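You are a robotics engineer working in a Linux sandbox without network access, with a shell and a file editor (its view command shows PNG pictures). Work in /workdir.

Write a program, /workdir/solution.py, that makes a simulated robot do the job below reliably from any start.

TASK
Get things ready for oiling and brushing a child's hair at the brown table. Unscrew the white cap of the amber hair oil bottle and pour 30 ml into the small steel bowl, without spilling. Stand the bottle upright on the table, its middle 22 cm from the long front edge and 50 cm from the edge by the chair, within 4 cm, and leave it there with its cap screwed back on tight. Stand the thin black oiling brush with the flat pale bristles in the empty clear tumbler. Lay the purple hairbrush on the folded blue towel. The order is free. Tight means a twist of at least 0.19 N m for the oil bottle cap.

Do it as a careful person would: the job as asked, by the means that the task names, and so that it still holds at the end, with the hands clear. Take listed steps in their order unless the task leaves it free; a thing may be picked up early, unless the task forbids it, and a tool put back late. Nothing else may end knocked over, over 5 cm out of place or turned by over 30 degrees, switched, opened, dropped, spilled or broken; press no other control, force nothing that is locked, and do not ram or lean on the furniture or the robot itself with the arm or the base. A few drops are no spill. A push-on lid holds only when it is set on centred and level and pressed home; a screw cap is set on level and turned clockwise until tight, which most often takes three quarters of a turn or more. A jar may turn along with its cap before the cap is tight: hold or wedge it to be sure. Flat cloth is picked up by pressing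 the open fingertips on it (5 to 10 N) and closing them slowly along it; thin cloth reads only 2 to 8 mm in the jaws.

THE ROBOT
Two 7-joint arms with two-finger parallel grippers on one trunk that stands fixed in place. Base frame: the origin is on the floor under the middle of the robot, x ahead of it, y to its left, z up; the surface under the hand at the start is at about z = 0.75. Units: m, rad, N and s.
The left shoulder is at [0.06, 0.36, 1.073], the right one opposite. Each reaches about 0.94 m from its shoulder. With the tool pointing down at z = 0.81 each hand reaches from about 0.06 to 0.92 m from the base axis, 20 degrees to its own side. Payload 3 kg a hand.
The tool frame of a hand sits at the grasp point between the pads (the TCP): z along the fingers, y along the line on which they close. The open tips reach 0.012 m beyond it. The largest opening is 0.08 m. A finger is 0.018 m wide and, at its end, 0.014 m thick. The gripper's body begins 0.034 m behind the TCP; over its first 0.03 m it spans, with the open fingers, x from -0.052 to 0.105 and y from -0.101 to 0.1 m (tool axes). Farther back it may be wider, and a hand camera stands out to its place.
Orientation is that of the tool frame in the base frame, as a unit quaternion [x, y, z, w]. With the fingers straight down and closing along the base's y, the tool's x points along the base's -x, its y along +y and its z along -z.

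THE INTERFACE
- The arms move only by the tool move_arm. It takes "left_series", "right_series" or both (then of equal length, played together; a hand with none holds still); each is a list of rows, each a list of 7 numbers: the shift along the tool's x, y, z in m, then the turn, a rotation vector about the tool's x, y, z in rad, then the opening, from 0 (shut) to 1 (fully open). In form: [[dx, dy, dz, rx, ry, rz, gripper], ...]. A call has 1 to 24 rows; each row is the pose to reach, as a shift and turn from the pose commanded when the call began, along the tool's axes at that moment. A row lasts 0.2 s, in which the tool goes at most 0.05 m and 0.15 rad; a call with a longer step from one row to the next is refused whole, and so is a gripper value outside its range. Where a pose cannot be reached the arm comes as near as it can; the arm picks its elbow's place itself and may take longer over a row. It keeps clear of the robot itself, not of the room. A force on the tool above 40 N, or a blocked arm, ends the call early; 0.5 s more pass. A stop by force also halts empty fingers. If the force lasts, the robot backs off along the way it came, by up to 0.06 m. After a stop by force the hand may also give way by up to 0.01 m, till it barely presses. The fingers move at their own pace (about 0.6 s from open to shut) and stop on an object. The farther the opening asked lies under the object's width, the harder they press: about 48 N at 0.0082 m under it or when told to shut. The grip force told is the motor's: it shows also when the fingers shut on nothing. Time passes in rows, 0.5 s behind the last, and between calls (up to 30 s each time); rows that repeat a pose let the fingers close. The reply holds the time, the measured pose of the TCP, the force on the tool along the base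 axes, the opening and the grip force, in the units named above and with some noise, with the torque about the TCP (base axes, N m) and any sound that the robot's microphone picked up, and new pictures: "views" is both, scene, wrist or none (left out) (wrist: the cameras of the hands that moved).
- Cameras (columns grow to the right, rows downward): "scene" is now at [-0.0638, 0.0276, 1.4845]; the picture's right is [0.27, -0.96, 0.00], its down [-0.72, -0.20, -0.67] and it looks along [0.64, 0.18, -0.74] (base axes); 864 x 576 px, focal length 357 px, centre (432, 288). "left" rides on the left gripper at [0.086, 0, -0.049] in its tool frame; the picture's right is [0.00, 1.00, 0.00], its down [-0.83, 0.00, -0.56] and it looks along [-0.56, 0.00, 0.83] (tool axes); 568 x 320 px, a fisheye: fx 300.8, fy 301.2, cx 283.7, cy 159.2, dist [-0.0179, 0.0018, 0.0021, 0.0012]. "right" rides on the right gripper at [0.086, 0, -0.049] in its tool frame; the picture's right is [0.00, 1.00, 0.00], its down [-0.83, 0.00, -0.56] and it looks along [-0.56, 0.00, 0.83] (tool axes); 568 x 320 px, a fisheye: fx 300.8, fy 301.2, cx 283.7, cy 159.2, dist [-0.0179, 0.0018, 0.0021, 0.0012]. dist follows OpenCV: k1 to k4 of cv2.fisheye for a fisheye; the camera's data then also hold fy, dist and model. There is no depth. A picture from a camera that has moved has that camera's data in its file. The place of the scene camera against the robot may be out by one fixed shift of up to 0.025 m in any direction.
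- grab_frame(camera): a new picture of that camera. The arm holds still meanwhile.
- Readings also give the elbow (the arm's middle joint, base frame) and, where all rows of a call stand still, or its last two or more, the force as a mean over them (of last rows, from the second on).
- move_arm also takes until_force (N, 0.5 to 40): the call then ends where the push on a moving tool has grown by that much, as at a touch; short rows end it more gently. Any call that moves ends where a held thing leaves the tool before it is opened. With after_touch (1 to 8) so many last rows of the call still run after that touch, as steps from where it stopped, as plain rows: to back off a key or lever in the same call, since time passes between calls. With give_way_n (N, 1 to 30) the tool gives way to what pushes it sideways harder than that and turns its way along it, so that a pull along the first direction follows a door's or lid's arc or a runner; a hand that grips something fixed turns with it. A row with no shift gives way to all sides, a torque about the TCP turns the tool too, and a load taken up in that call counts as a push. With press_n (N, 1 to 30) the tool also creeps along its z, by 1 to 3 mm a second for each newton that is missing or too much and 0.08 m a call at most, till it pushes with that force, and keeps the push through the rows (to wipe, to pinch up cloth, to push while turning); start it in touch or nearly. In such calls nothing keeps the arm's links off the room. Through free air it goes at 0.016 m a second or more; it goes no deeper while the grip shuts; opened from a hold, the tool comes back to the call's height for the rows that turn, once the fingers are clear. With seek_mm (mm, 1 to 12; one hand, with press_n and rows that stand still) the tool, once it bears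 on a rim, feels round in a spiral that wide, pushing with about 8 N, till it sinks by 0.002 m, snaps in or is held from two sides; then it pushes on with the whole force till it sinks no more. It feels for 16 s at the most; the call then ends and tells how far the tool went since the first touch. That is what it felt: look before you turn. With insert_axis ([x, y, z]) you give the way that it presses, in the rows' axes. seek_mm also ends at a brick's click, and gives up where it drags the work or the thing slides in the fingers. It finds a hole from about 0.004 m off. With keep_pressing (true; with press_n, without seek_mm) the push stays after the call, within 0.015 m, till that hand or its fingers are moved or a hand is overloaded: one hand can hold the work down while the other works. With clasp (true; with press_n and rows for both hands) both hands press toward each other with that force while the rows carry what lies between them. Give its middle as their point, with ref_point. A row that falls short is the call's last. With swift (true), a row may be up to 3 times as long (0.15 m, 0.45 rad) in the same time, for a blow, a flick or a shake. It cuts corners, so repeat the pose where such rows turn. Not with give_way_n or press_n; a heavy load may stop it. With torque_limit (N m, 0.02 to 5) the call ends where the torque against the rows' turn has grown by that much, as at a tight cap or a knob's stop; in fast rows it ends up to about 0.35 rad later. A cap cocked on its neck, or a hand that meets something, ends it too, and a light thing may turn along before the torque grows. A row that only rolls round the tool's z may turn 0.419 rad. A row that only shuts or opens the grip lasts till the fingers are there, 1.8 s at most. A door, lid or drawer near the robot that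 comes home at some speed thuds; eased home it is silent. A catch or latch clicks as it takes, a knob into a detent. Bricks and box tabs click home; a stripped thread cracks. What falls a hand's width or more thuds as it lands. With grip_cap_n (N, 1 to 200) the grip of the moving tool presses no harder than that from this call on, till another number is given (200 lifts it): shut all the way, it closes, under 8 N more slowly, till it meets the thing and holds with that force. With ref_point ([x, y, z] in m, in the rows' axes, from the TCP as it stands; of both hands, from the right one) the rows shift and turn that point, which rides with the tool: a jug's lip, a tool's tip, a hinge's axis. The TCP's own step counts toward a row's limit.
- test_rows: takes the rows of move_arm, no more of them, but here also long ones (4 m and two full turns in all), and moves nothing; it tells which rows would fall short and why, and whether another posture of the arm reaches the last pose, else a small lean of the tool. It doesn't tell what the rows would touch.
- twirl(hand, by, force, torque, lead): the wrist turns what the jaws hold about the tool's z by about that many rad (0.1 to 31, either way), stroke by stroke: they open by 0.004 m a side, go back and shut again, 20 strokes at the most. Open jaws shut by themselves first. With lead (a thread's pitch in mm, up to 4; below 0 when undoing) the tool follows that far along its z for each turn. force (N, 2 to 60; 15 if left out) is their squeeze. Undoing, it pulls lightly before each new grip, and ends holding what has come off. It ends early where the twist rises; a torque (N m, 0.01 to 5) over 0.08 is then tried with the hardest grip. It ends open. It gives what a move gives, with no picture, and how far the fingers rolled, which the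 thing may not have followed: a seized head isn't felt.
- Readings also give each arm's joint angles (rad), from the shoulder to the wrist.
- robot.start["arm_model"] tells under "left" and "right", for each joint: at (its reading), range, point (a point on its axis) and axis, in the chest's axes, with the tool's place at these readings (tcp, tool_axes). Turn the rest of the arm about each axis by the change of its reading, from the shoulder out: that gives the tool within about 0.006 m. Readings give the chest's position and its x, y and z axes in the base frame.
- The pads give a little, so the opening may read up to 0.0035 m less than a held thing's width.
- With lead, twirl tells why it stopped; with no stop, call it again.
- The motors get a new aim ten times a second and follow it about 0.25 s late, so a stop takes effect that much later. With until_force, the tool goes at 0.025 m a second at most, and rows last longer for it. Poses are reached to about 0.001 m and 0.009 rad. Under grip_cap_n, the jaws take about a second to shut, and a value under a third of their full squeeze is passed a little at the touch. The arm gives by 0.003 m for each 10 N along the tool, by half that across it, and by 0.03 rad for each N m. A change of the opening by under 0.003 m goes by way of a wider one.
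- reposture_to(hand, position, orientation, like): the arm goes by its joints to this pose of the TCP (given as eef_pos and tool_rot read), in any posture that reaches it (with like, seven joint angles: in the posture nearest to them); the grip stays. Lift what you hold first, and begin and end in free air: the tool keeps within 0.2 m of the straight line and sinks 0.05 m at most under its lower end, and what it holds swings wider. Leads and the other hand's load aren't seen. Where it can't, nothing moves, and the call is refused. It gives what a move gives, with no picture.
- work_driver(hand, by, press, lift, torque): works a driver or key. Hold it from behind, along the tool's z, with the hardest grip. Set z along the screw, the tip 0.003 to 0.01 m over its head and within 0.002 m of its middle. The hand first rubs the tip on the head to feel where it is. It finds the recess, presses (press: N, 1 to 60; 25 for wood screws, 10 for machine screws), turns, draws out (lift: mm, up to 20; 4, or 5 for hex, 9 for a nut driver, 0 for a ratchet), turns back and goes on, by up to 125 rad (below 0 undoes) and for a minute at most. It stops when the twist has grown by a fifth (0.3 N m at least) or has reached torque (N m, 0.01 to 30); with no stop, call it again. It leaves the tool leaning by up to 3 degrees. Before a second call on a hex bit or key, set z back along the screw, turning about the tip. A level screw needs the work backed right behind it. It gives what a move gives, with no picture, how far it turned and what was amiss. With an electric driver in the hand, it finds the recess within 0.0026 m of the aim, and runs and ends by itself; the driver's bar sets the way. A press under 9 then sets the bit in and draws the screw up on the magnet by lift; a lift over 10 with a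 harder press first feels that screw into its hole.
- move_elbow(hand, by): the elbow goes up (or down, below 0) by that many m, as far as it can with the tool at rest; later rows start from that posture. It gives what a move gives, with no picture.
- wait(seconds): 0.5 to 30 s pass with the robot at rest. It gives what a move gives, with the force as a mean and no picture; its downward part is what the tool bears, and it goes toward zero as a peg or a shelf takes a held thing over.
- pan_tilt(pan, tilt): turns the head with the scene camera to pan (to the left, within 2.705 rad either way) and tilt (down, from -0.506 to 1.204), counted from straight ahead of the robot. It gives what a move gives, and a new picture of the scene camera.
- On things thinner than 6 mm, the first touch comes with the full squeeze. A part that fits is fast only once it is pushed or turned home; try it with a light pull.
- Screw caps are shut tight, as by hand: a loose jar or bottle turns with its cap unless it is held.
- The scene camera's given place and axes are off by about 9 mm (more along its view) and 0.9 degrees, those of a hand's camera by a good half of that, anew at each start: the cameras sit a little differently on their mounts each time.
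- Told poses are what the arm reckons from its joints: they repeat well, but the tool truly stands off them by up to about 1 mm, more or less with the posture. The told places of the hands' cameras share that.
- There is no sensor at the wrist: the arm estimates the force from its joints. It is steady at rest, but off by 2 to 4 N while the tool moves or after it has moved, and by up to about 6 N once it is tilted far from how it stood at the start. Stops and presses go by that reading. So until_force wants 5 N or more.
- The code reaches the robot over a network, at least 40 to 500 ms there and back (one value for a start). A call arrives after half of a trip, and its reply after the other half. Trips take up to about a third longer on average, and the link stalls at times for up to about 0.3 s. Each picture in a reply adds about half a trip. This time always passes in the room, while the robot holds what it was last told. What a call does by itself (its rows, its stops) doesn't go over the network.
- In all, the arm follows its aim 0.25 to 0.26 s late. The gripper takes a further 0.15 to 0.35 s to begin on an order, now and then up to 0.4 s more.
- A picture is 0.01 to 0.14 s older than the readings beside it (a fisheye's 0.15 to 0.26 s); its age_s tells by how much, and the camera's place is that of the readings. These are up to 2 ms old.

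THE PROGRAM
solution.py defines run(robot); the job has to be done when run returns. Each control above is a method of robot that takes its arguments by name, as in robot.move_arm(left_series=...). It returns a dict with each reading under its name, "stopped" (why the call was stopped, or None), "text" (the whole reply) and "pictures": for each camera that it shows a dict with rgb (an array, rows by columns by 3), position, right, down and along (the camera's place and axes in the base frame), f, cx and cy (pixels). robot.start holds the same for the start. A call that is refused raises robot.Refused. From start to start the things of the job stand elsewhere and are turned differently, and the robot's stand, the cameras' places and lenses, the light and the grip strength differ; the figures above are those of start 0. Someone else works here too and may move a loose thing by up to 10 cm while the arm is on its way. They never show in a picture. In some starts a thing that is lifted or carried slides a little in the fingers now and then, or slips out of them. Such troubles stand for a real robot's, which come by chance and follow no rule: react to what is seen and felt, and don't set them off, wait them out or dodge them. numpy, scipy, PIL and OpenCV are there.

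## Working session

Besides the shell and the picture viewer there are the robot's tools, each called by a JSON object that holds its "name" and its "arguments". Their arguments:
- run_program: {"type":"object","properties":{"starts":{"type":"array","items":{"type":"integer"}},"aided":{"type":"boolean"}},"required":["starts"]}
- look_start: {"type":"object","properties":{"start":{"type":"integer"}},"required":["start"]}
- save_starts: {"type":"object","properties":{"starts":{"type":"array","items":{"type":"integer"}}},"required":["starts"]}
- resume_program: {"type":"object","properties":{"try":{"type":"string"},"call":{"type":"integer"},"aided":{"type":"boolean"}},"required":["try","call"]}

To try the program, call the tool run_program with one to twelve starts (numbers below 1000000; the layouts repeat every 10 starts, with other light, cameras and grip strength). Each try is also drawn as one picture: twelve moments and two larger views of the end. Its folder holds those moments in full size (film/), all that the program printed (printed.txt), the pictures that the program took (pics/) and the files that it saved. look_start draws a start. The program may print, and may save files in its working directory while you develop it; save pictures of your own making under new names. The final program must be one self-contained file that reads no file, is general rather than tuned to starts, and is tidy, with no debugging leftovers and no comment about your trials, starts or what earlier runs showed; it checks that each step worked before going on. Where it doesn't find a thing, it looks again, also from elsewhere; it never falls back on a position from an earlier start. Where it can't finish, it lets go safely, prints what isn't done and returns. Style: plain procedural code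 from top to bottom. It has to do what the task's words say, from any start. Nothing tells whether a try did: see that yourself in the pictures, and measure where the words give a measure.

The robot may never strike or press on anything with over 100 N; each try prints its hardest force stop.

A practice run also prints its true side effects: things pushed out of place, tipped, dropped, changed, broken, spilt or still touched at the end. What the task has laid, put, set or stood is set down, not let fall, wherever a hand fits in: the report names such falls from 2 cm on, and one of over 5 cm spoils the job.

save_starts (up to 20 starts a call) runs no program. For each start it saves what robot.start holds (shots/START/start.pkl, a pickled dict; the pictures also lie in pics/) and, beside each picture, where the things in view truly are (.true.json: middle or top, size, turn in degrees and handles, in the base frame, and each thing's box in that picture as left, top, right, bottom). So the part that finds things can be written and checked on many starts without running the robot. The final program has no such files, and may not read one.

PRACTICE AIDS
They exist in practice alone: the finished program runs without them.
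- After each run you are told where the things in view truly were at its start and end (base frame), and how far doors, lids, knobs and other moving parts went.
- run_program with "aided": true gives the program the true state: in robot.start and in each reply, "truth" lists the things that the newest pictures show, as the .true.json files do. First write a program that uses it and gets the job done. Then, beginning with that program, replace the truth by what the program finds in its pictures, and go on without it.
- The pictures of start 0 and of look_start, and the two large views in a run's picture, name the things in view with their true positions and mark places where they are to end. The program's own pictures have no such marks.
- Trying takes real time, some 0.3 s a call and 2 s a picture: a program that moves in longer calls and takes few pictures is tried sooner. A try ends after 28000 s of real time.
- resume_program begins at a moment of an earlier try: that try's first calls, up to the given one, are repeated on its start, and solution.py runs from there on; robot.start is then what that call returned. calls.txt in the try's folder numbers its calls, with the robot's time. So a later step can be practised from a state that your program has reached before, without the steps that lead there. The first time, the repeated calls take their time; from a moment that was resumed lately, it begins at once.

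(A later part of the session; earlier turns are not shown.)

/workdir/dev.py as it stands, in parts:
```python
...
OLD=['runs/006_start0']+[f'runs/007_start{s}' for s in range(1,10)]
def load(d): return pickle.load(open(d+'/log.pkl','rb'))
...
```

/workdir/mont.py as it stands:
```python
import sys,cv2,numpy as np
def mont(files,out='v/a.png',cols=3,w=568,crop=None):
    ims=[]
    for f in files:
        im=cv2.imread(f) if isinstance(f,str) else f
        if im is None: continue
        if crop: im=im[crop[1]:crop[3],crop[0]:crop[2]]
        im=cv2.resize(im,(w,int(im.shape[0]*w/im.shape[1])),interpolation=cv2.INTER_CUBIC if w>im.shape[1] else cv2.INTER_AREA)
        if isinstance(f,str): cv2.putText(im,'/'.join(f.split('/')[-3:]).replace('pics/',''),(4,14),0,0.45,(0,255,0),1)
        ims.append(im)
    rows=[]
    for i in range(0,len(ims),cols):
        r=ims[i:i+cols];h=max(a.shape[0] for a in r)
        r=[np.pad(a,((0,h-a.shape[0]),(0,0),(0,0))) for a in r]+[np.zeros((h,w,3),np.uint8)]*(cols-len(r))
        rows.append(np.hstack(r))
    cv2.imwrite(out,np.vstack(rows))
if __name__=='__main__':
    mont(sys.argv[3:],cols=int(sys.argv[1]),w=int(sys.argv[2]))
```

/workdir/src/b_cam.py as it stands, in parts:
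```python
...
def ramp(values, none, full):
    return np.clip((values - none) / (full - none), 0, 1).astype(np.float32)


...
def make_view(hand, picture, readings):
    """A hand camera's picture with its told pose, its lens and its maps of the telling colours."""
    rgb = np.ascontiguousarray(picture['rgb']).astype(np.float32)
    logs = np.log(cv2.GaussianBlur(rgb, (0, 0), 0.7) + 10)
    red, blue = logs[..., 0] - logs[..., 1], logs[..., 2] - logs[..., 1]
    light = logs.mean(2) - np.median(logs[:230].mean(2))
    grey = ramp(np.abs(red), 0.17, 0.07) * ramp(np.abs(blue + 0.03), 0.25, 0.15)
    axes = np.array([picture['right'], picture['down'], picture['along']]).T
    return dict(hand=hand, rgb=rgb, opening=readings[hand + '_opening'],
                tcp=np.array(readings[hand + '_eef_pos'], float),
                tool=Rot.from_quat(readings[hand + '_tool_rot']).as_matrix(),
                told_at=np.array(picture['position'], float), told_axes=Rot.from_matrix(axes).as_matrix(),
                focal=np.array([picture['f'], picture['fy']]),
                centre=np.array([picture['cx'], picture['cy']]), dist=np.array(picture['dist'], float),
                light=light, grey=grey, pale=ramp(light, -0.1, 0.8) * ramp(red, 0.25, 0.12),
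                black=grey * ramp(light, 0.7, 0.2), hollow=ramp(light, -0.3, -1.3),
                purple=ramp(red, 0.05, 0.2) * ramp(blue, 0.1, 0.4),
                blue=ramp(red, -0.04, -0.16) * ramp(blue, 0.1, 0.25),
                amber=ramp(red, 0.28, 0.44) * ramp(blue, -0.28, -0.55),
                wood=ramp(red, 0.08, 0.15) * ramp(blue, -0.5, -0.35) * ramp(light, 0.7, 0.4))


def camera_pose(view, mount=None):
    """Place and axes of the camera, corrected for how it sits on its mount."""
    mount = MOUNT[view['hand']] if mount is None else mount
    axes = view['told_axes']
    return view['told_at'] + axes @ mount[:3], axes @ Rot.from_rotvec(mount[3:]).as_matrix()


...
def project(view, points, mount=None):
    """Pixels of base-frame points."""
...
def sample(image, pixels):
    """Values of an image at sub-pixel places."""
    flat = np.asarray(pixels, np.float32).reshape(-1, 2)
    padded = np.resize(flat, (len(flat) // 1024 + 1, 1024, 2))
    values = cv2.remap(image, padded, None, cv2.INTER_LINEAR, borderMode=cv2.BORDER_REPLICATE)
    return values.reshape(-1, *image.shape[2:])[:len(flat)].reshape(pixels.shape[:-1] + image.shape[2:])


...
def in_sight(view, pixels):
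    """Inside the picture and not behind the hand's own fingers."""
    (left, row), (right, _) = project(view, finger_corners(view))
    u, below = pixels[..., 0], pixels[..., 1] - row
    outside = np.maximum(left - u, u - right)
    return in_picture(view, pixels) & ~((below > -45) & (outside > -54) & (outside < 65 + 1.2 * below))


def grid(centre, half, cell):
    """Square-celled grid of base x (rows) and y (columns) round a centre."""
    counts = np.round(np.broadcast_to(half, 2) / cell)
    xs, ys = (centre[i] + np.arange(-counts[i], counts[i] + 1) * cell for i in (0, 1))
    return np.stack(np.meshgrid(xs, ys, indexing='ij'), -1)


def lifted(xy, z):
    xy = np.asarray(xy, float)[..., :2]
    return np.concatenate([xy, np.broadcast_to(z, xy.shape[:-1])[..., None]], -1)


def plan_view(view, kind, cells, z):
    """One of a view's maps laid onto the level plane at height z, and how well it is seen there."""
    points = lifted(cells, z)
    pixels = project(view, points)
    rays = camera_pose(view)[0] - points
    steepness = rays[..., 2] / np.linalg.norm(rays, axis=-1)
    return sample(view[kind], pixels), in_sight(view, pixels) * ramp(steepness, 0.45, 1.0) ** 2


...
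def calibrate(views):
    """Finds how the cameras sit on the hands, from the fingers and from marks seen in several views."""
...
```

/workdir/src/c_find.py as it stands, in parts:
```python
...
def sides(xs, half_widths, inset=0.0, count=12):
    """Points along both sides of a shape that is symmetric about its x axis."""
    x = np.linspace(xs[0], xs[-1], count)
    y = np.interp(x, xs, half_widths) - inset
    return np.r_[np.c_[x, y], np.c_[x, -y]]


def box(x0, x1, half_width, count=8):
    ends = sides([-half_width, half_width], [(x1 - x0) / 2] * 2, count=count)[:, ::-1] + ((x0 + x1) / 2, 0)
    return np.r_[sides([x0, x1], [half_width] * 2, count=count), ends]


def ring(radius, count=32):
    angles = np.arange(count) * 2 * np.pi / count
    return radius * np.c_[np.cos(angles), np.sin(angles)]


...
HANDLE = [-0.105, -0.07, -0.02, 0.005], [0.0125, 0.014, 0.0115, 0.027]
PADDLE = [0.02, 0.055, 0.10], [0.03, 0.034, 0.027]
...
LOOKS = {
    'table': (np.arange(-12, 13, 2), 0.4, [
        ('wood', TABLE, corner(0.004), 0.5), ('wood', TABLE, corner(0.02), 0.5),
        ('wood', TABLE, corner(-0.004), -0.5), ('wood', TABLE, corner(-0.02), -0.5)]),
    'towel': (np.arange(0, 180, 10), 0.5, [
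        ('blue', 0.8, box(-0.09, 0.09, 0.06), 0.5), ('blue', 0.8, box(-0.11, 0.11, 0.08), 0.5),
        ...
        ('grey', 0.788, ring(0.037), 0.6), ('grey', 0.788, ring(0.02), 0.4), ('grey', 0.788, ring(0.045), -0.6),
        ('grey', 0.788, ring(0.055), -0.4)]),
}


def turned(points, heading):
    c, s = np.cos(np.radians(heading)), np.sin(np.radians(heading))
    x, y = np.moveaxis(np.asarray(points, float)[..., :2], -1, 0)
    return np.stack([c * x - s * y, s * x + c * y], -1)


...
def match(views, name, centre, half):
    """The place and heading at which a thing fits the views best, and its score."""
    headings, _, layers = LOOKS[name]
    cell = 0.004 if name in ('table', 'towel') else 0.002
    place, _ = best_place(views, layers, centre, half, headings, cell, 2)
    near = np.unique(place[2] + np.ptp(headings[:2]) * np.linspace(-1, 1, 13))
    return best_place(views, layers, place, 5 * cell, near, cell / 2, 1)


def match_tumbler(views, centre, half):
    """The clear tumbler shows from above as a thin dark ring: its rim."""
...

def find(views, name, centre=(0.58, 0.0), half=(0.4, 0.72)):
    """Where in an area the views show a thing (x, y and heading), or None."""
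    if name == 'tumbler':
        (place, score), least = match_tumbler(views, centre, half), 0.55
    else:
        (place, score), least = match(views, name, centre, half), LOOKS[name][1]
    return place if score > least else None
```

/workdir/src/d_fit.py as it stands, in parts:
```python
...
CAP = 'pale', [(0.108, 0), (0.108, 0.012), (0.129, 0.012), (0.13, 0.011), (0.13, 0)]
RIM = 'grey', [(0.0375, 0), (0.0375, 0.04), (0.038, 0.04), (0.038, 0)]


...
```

View /workdir/v/a.png

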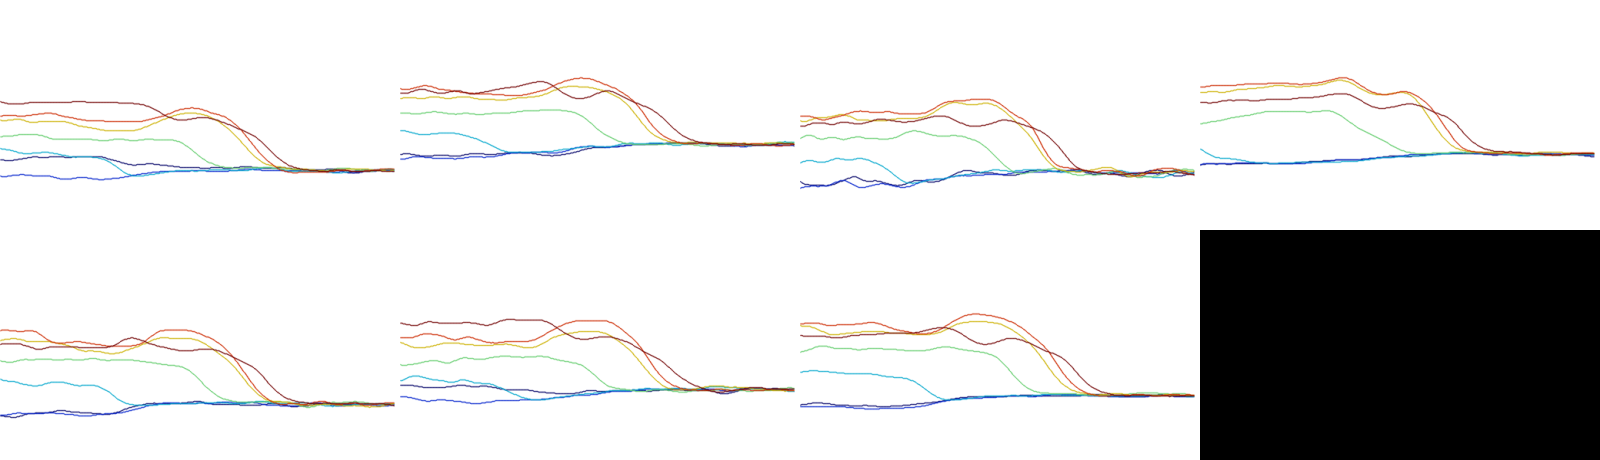

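```bash
cd /workdir
python3 - <<'E'
import re
s=open('src/b_cam.py').read()
s=s.replace("""                wood=ramp(red, 0.08, 0.15) * ramp(blue, -0.5, -0.35) * ramp(light, 0.7, 0.4))
""","""                wood=ramp(red, 0.08, 0.15) * ramp(blue, -0.5, -0.35) * ramp(light, 0.7, 0.4),
                oil=-blue - 0.7 * red, hidden=np.zeros_like(light))


def hide_hairbrush(view):
    \"\"\"Marks the part of a view that the hairbrush covers as telling nothing.\"\"\"
    purple = cv2.morphologyEx((view['purple'] > 0.5).astype(np.uint8), cv2.MORPH_OPEN, np.ones((3, 3)))
    if purple.any():
        cv2.fillConvexPoly(view['hidden'], cv2.convexHull(cv2.findNonZero(purple)), 1.0)
        view['hidden'] = cv2.dilate(view['hidden'], np.ones((11, 11)))
""")
s=s.replace("""    return sample(view[kind], pixels), in_sight(view, pixels) * ramp(steepness, 0.45, 1.0) ** 2
""","""    seen = in_sight(view, pixels) * (1 - sample(view['hidden'], pixels))
    return sample(view[kind], pixels), seen * ramp(steepness, 0.45, 1.0) ** 2
""")
open('src/b_cam.py','w').write(s)

s=open('src/c_find.py').read()
s=s.replace("""        ('grey', 0.788, ring(0.055), -0.4)]),
}
""","""        ('grey', 0.788, ring(0.055), -0.4)]),
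    'tumbler': ([0], 0.55, None),
}
LOOKS['laid hairbrush'] = *LOOKS['hairbrush'][:2], [(kind, z + 0.055, points, weight)
                                                    for kind, z, points, weight in LOOKS['hairbrush'][2]]
""")
s=s.replace("""    headings, _, layers = LOOKS[name]
    cell =""","""    if name == 'tumbler':
        return match_tumbler(views, centre, half)
    headings, _, layers = LOOKS[name]
    cell =""")
i=s.index("def find(views")
s=s[:i]+'''def find(views, name, centre=(0.58, 0.0), half=(0.4, 0.72)):
    """Where in an area the views show a thing (x, y and heading), or None."""
    place, score = match(views, name, centre, half)
    return place if score > LOOKS[name][1] else None


def find_standing_brush(view, tumbler):
    """The heading toward which the oiling brush's black tail leans out of the tumbler, or None."""
    best = None, 0.3
    lengths = np.linspace(0.1, 0.155, 12)[:, None]
    for heading in range(0, 360, 4):
        way = turned((1, 0), heading)
        for lean in np.radians(np.arange(24, 42, 3)):
            tail = lifted(tumbler[:2] + 0.035 * way, 0.842) + (lengths - 0.098) * lifted(np.sin(lean) * way, np.cos(lean))
            beside = np.cross(tail[-1] - tail[0], camera_pose(view)[0] - tail[0])
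            beside *= 0.009 / np.linalg.norm(beside)
            black = [sample(view['black'], project(view, tail + k * beside)) for k in (-1, 0, 1)]
            score = np.mean(black[1] - np.maximum(black[0], black[2]))
            if score > best[1]:
                best = heading, score
    return best[0]

'''
open('src/c_find.py','w').write(s)

s=open('src/d_fit.py').read()
s=s.replace("RIM = 'grey', [(0.0375, 0), (0.0375, 0.04), (0.038, 0.04), (0.038, 0)]\n","BOWL_WALL = np.array([(0.002, 0.008), (0.002, 0.02), (0.006, 0.026), (0.012, 0.029), (0.02, 0.0325), (0.03, 0.037)])\n")
s=s.rstrip('\n')+'''


def arc(view, centre, middle, half):
    """Level directions on an arc round a centre; its middle is counted from the side far from the camera."""
    away = centre[:2] - camera_pose(view)[0][:2]
    return turned((1, 0), np.degrees(np.arctan2(away[1], away[0])) + middle + np.linspace(-half, half, 51))


def fit_bowl(view, centre):
    """The bowl's middle, from the bright line of its near rim; None if that is not close by."""
    spokes = arc(view, centre, 180, 85)
    for half, cell in ((0.008, 0.0005), (0.001, 0.0001)):
        places = grid(centre, half, cell).reshape(-1, 1, 2)
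        rim, outside = (sample(view['light'], project(view, lifted(places + radius * spokes, 0.7875)))
                        for radius in (0.041, 0.043))
        score = np.clip(rim - outside, -0.3, 0.3).mean(1)
        centre = places[score.argmax(), 0]
    return centre if score.max() > 0.1 else None


def oil_in_bowl(view, centre):
    """The oil in the bowl in ml, from how far up the far wall its tint reaches."""
    seen_at = BOWL_WALL @ (0.8, 1)
    steps = np.arange(seen_at[0], seen_at[-1], 0.0002)
    height, radius = (np.interp(steps, seen_at, column) for column in BOWL_WALL.T)
    wall = lifted(centre + radius[:, None, None] * arc(view, centre, 0, 80), TABLE + height[:, None])
    tint = sample(view['oil'], project(view, wall)).mean(1)
    drop = np.convolve(tint, np.r_[-np.ones(15), 0, np.ones(15)] / 15, 'valid')
    volume = np.cumsum(np.pi * radius ** 2 * np.gradient(height)) * 1e6
    return volume[drop.argmax() + 15] if drop.max() > 0.018 else 0.0

'''
open('src/d_fit.py','w').write(s)
E
cat > src/a_head.py <<'E'
"""Gets a table ready for oiling and brushing hair.

The hand cameras survey the table.  The hairbrush then goes onto the towel and the oiling
brush into the tumbler.  Last, the left hand passes the bottle to the right hand, unscrews the
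cap and watches the bowl while the right hand pours, screws the cap back on and stands the
bottle on its place.  Units are m, s, N and ml; angles are in degrees unless named otherwise.
"""
import re

import cv2
import numpy as np
from scipy.optimize import least_squares
from scipy.spatial.transform import Rotation as Rot

TABLE = 0.75
OIL_WANTED = 30.0
BOTTLE_PLACE = np.array([0.22, 0.497])      # from the front edge and from the edge by the chair
UP = np.array([0.0, 0.0, 1.0])
HANDS = ('left', 'right')

NOW = {}        # the newest readings
GRIP = {}       # the opening last asked of each hand
HELD = {}       # what each hand has taken, and the pose in which it took it
MOUNT = {}      # shift and turn of each hand camera against its told pose
PLACES = {}     # x, y and heading of the things, as last seen
DONE = set()    # the parts of the task that are done


class Trouble(Exception):
    """A step could not be done."""

E
cat > src/e_move.py <<'E'

# ---------------------------------------------------------------- moving the arms

LEVEL = np.array([[0.0, 0, 1], [0, -1, 0], [1, 0, 0]])      # tool axes with the fingers ahead, camera on top
SIDE = {'left': 1, 'right': -1}
OTHER = {'left': 'right', 'right': 'left'}
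CRUISE = 0.97       # a hand at this height clears everything on the table

# Outlines and heights of the things that a hand must keep clear of.
SOLIDS = {
    'bottle': (ring(0.022, 16), (0.76, 0.79, 0.82, 0.85, 0.88)),
    'bowl': (ring(0.042), (0.77, 0.788)),
    'tumbler': (ring(0.04), (0.76, 0.8, 0.842)),
    'towel': (box(-0.119, 0.119, 0.088, 16), (0.77, 0.805)),
    'hairbrush': (np.r_[sides(*HANDLE), sides(*PADDLE)], (0.76, 0.785)),
    'standing brush': (box(0.04, 0.08, 0.012, 4), (0.87, 0.905)),
}


def note(reply):
    NOW.update(reply)
    return reply


def pose(hand):
    return np.array(NOW[hand + '_eef_pos'], float), Rot.from_quat(NOW[hand + '_tool_rot']).as_matrix()


def holding(hand):
    """The name of what a hand holds, or None."""
    gripping = GRIP[hand] == 0 and NOW[hand + '_opening'] > 0.003
    return HELD[hand][0] if gripping and hand in HELD else None


def tool(heading, pitch=90.0, bank=0.0):
    """Tool axes with the fingers pitched down from a heading; at 90 the camera stands out toward it."""
    return Rot.from_euler('ZXY', [heading, bank, pitch], degrees=True).as_matrix() @ LEVEL


def toward(heading, distance=1.0):
    return lifted(turned((distance, 0), heading), 0)


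def wrapped(angle):
    return (angle + 180) % 360 - 180


def bearing(hand, place):
    """The heading from a hand's shoulder to a place."""
    return np.degrees(np.arctan2(place[1] - 0.36 * SIDE[hand], place[0] - 0.06))


def angles(hand, place, axes):
    """Heading, pitch and bank of tool axes, with the heading counted within the wrist's range."""
    heading, bank, pitch = Rot.from_matrix(axes @ LEVEL.T).as_euler('ZXY', degrees=True)
    middle = bearing(hand, place) - SIDE[hand] * (90 + 1.5 * np.clip(pitch, 0, 90))
    return np.array([middle + wrapped(heading - middle), pitch, bank])


def path(hand, start, goal, speed):
    """Poses along the straight way between two poses; at speed 1 they are the longest rows allowed."""
    first, last = angles(hand, *start), angles(hand, *goal)
    if Rot.from_matrix(start[1].T @ goal[1]).magnitude() < 0.5:
        last[0] = first[0] + wrapped(last[0] - first[0])
    length = max(np.linalg.norm(goal[0] - start[0]) / 0.045, np.abs(last - first).sum() / 8)
    return [(start[0] + share * (goal[0] - start[0]), tool(*(first + share * (last - first))))
            for share in np.linspace(0, 1, int(length / speed) + 2)[1:]]


def rows(hand, poses):
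    here, now = pose(hand)
    return [np.r_[now.T @ (place - here), Rot.from_matrix(now.T @ axes).as_rotvec(), GRIP[hand]].tolist()
            for place, axes in poses]


def in_reach(robot, hand, *goals):
    """Whether a hand can go through these poses, one after the other."""
    poses = [pose(hand)]
    for goal in goals:
        poses += path(hand, poses[-1], goal, 8)
    try:
        return 'every row is in reach' in robot.test_rows(**{hand + '_series': rows(hand, poses[1:25])})['text']
    except robot.Refused:
        return False


def move(robot, goals, speed=1.0, touch=None):
    """Takes hands straight to their goal poses.  With touch (N) it tells whether they met something."""
    options = {'until_force': touch} if touch else {}
    for _ in range(8):
        paths = {hand: path(hand, pose(hand), goal, speed) for hand, goal in goals.items()}
        count = max(len(poses) for poses in paths.values())
        series = {hand + '_series': rows(hand, (poses + poses[-1:] * count)[:min(count, 24)])
                  for hand, poses in paths.items()}
        stopped = note(robot.move_arm(**series, **options))['stopped']
        if stopped and touch and 'as much as was asked' in stopped:
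            return True
        if stopped:
            raise Trouble(stopped)
        if count <= 24:
            break
    for hand, (place, axes) in goals.items():
        here, now = pose(hand)
        if np.linalg.norm(here - place) > 0.012 or Rot.from_matrix(now.T @ axes).magnitude() > 0.08:
            raise Trouble(f'the {hand} hand did not get to its goal')
    return False


def go(robot, hand, place, axes=None, speed=1.0, touch=None):
    return move(robot, {hand: (place, pose(hand)[1] if axes is None else axes)}, speed, touch)


def rise(robot, hand, height, speed=1.0):
    if pose(hand)[0][2] < height - 0.005:
        go(robot, hand, lifted(pose(hand)[0], height), speed=speed)


def travel(robot, hand, place, axes, height=CRUISE, speed=1.0):
    """Goes to a pose by way of a safe height."""
    rise(robot, hand, height, speed)
    go(robot, hand, lifted(place, max(height, place[2])), axes, speed)
    if place[2] < height:
        go(robot, hand, place, axes, speed)


def lower(robot, hand, place, axes, highest):
    """Goes down gently to a pose or to a touch, which must not come above the height given."""
    for _ in range(3):
        touched = go(robot, hand, place, axes, touch=6)
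        if pose(hand)[0][2] < highest:
            return touched
    raise Trouble(f'something is in the way of the {hand} hand')


def set_grip(robot, hand, opening, force=200):
    """Opens or shuts a hand (0 to 1) and gives the gap between its pads."""
    GRIP[hand] = opening
    note(robot.move_arm(**{hand + '_series': [[0] * 6 + [opening]] * 3}, grip_cap_n=force))
    return NOW[hand + '_opening']


def park(robot, hand):
    """Takes an empty hand out of the way, with its arm in the posture of the start."""
    place = np.array([0.45, 0.42 * SIDE[hand], 1.1])
    travel(robot, hand, place, tool(180), 1.04)
    try:
        note(robot.reposture_to(hand=hand, position=place.tolist(), orientation=[0.0, 1.0, 0.0, 0.0],
                                like=list(robot.start[hand + '_joint angles'])))
    except robot.Refused:
        pass


def solid_points(skip):
    points = [np.array([[9.0, 9.0, 0.0]])]
    for name, (outline, heights) in SOLIDS.items():
        if name in PLACES and name != skip:
            points += [lifted(PLACES[name][:2] + turned(outline, PLACES[name][2]), z) for z in heights]
    return np.concatenate(points)


def clearance(place, axes, opening, skip=None):
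    """The least gap between a hand in this pose and the things on the table, counted up to 2 cm."""
    points = (solid_points(skip) - place) @ axes
    fingers = 0.04 * opening + 0.02
    boxes = ((-0.052, -0.101, -0.3), (0.105, 0.101, -0.034)), ((-0.01, -fingers, -0.1), (0.01, fingers, 0.012))
    return min(0.02, *(np.maximum(low - points, points - high).max(1).min() for low, high in boxes))


def choose(robot, options, what):
    """Of the options (cost, hand, poses, choice), the cheapest one whose poses are in reach."""
    for _, hand, poses, choice in sorted(options, key=lambda option: option[0])[:24]:
        if in_reach(robot, hand, *poses):
            return choice
    raise Trouble('there is no clear way to ' + what)

E
cat > src/f_look.py <<'E'

# ---------------------------------------------------------------- looking

# Poses (x, y, z, heading, pitch) of the left and the right hand for the survey.
SURVEY = [((0.40, 0.25, 1.06, 180, 80), (0.40, -0.25, 1.06, 180, 80)),
          ((0.50, 0.24, 1.04, 130, 100), (0.50, -0.22, 1.04, 230, 100)),
          ((0.60, 0.30, 1.06, 90, 62), (0.55, -0.32, 1.06, 270, 65)),
          ((0.68, 0.20, 1.08, 20, 62), (0.66, -0.16, 1.08, 340, 62)),
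          ((0.70, 0.10, 1.08, 100, 70), (0.48, -0.30, 1.05, 200, 75))]


def look(robot, *hands):
    """Lets the hands settle and gives their cameras' views."""
    reply = note(robot.move_arm(**{hand + '_series': [[0] * 6 + [GRIP[hand]]] for hand in hands}, views='wrist'))
    return [make_view(hand, reply['pictures'][hand], reply) for hand in hands]


def survey(robot, attempt):
    """Looks over the whole table, from other places at each attempt, and notes where the things are."""
    shift = toward(120 * attempt, 0.04 * min(attempt, 1))
    views = []
    GRIP.update(left=1.0, right=1.0)
    for stop in SURVEY:
        move(robot, {hand: (np.array(spot[:3]) + shift, tool(*spot[3:])) for hand, spot in zip(HANDS, stop)})
        views += look(robot, *HANDS)
    for hand in HANDS:
        park(robot, hand)
    if 'cameras' not in DONE and calibrate(views):
        DONE.add('cameras')
    for name in ('table', 'towel', 'hairbrush', 'tumbler', 'oiling brush', 'bowl', 'bottle', 'fallen bottle'):
        if name not in DONE:
            PLACES.pop(name, None)
            place = find(views, name, half=(0.25, 0.3)) if name == 'table' else find(views, name)
            if place is not None:
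                PLACES[name] = place


def need(*names):
    for name in names:
        if name not in PLACES:
            raise Trouble(f'the {name} is not to be seen')


def look_again(robot, hand, name):
    """Notes where a hand's camera shows a thing now; tells whether it has stayed where it was."""
    views = look(robot, hand)
    if name == 'towel':
        hide_hairbrush(views[0])
    before = PLACES[name]
    (near, near_score), (far, far_score) = (match(views, name, before, half) for half in (0.012, 0.14))
    place, score = (far, far_score) if far_score > near_score + 0.05 else (near, near_score)
    if score < LOOKS[name][1]:
        raise Trouble(f'the {name} is no longer to be seen')
    PLACES[name] = place
    turn = wrapped(2 * (place[2] - before[2])) / 2 if name == 'towel' else wrapped(place[2] - before[2])
    return np.linalg.norm(place[:2] - before[:2]) < 0.015 and abs(turn) < 10

E
cat > src/g_brush.py <<'E'

# ---------------------------------------------------------------- the brushes

def grasp_pose(name, along, turn, height):
    """The pose for gripping a lying thing from above, so far along it from its middle."""
    heading = PLACES[name][2]
    return lifted(PLACES[name], height) + toward(heading, along), tool(heading + turn)


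def grasp_options(name, grasps, height, opening):
    options = []
    for cost, hand, along, turn in grasps:
        place, axes = grasp_pose(name, along, turn, height)
        gap = clearance(place, axes, opening, name)
        if gap > 0.003:
            options.append((cost - 100 * gap, hand, [(lifted(place, CRUISE), axes), (place, axes)], (hand, along, turn)))
    return options


def pick_up(robot, name, grasps, height, opening, widths, forces):
    """Picks a lying thing up with the best of the grasps (cost, hand, along, turn); gives hand and along."""
    for _ in range(4):
        hand, along, turn = choose(robot, grasp_options(name, grasps, height, opening), 'the ' + name)
        GRIP[hand] = opening
        travel(robot, hand, *grasp_pose(name, along, turn, height + 0.17))
        if look_again(robot, hand, name):
            go(robot, hand, *grasp_pose(name, along, turn, height + 0.08))
            if look_again(robot, hand, name):
                break
        park(robot, hand)
    else:
        raise Trouble(f'the {name} does not stay in its place')
    go(robot, hand, *grasp_pose(name, along, turn, height + 0.05))
    lower(robot, hand, *grasp_pose(name, along, turn, height), height + 0.004)
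    HELD[hand] = name, pose(hand)
    for force in forces:
        gap = set_grip(robot, hand, 0, force)
    if not widths[0] < gap < widths[1]:
        set_grip(robot, hand, opening)
        raise Trouble(f'the {name} is not properly between the fingers')
    rise(robot, hand, height + 0.04, speed=0.3)
    rise(robot, hand, 0.94, speed=0.6)
    if not holding(hand):
        raise Trouble(f'the {name} has slipped out')
    del PLACES[name]
    return hand, along


def on_towel(along, turn, height):
    """The pose in which the held hairbrush lies lengthwise over the middle of the towel."""
    heading = PLACES['towel'][2] + turn
    return lifted(PLACES['towel'], height) + toward(heading, along), tool(heading)


def lay_hairbrush(robot):
    need('hairbrush', 'towel')
    grasps = [(abs(along + 0.05) * 20 + (turn == 0) * 0.7, 'left', along, turn)
              for along in (-0.035, -0.05, -0.065, -0.08, -0.095) for turn in (180, 0)]
    heading = PLACES['hairbrush'][2]
    hand, along = pick_up(robot, 'hairbrush', grasps, 0.764, 0.6, (0.016, 0.036), [200])
    along *= np.sign(pose(hand)[1][:, 0] @ toward(heading))
    for _ in range(4):
        options = [(abs(wrapped(PLACES['towel'][2] + turn - 100)), hand,
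                    [on_towel(along, turn, CRUISE), on_towel(along, turn, 0.81)], turn) for turn in (0, 180)]
        turn = choose(robot, options, 'the towel')
        heading = PLACES['towel'][2] + turn
        travel(robot, hand, *on_towel(along, turn, CRUISE), 0.94, speed=0.7)
        if look_again(robot, hand, 'towel'):
            go(robot, hand, *on_towel(along, heading - PLACES['towel'][2], 0.89), speed=0.7)
            if look_again(robot, hand, 'towel'):
                break
    else:
        raise Trouble('the towel does not stay in its place')
    turn = heading - PLACES['towel'][2]
    go(robot, hand, *on_towel(along, turn, 0.855), speed=0.5)
    if not lower(robot, hand, *on_towel(along, turn, 0.8), 0.845):
        raise Trouble('the hairbrush has not met the towel')
    set_grip(robot, hand, 0.6)
    rise(robot, hand, 1.02, speed=0.7)
    laid = find(look(robot, hand), 'laid hairbrush', PLACES['towel'], 0.12)
    look_again(robot, hand, 'towel')
    if laid is None or (np.abs(turned(laid - PLACES['towel'], -PLACES['towel'][2])) > (0.06, 0.05)).any():
        raise Trouble('the hairbrush does not lie on the towel')
    DONE.update(('hairbrush', 'towel'))
    park(robot, hand)


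def watch_tumbler(robot, hand):
    """Holds a camera over the tumbler, off to its own side, and finds the tumbler with it."""
    options = []
    for cost, turn in enumerate((60, 80, 40, 100, 20)):
        heading = bearing(hand, PLACES['tumbler']) - SIDE[hand] * turn
        spot = lifted(PLACES['tumbler'], 1.05) - toward(heading, 0.18), tool(heading, 42)
        options.append((cost, hand, [spot], spot))
    travel(robot, hand, *choose(robot, options, 'look into the tumbler'), 1.05)
    look_again(robot, hand, 'tumbler')


def in_tumbler(tip, heading, height):
    """The pose that holds the oiling brush nearly upright in the tumbler, its tip at this height."""
    axes = tool(heading, 20)
    return lifted(PLACES['tumbler'], height) - toward(heading, 0.008) - axes @ tip, axes


def stand_oiling_brush(robot):
    need('oiling brush', 'tumbler')
    grasps = [(abs(along + 0.06) * 50 + abs(turn - 180) / 5 + (hand == 'left') * 3, hand, along, turn)
              for hand in HANDS for along in (-0.06, -0.05, -0.07) for turn in (180, 170, 190)]
    hand, along = pick_up(robot, 'oiling brush', grasps, 0.7618, 0.4, (0.004, 0.02), [7, 20])
    tip = np.array([along - 0.0845, 0, 0.008])
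    rise(robot, hand, 1.04, speed=0.6)
    for _ in range(4):
        watch_tumbler(robot, OTHER[hand])
        options = []
        for cost, turn in enumerate((60, 75, 45, 90, 30, 105)):
            heading = bearing(hand, PLACES['tumbler']) - SIDE[hand] * turn
            poses = [in_tumbler(tip, heading, height) for height in (0.92, 0.76)]
            gap = clearance(*poses[1], 0.5, 'tumbler')
            if gap > 0.005:
                options.append((cost - 200 * gap, hand, poses, heading))
        heading = choose(robot, options, 'the tumbler')
        go(robot, hand, *in_tumbler(tip, heading, 0.92), speed=0.7)
        go(robot, hand, *in_tumbler(tip, heading, 0.87), speed=0.5)
        if look_again(robot, OTHER[hand], 'tumbler'):
            go(robot, hand, *in_tumbler(tip, heading, 0.865), speed=0.5)
            lower(robot, hand, *in_tumbler(tip, heading, 0.758), in_tumbler(tip, heading, 0.79)[0][2])
            if look_again(robot, OTHER[hand], 'tumbler'):
                break
        rise(robot, hand, 1.06, speed=0.5)
    else:
        raise Trouble('the tumbler does not stay in its place')
    if not holding(hand):
        raise Trouble('the oiling brush has slipped out')
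    set_grip(robot, hand, 0.5)
    place, axes = pose(hand)
    go(robot, hand, place - 0.05 * axes[:, 2], speed=0.4)
    park(robot, hand)
    view, = look(robot, OTHER[hand])
    park(robot, OTHER[hand])
    lean = find_standing_brush(view, PLACES['tumbler'])
    if lean is None:
        raise Trouble('the oiling brush does not stand in the tumbler')
    PLACES['standing brush'] = np.r_[PLACES['tumbler'][:2], lean]
    DONE.update(('oiling brush', 'tumbler'))

E
grep -n "side_pre\|joint" runs/007_start5/printed.txt | head; python3 - <<'E'
from dev import *
L=load(OLD[5])
for l in L:
    if l['tag'] in('side_pre','side_grip','watch','pour93'): print(l['tag'],l['now']['right_joint angles'],l['now']['left_joint angles'],l['now']['right_eef_pos'],l['now']['left_eef_pos'])
E
grep -h "rolled" runs/007_start5/printed.txt
```

```text
side_pre [-0.162, 0.459, 0.288, 2.234, 1.449, 1.494, 0.475] [0.625, 0.099, 0.063, 2.054, -0.01, 0.984, -0.702] [0.5171, -0.0973, 0.9395] [0.5, 0.0003, 1.0297]
side_grip [-0.04, 0.485, 0.391, 2.213, 1.613, 1.349, 0.464] [0.621, 0.099, 0.063, 2.056, -0.005, 0.979, -0.707] [0.4997, 0.001, 0.9392] [0.5005, 0.0005, 1.0297]
watch [0.168, 0.284, 0.079, 2.452, 0.644, 0.501, 0.965] [0.667, 0.297, 0.148, 2.194, 0.398, 0.387, -0.942] [0.509, -0.229, 0.8208] [0.476, -0.0838, 0.92]
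pour93 [0.538, 0.269, -0.23, 2.499, 0.03, 0.386, 1.595] [0.667, 0.297, 0.148, 2.196, 0.398, 0.389, -0.942] [0.5093, -0.2303, 0.824] [0.4761, -0.0834, 0.9199]
it has come off its thread and is still held ['fingers rolled: -5.603'] [0.0002 0.0004 0.0078]
the twist at the wrist rose to the torque asked for ['fingers rolled: 4.468'] [ 0.0002 -0.0009 -0.0011]
```

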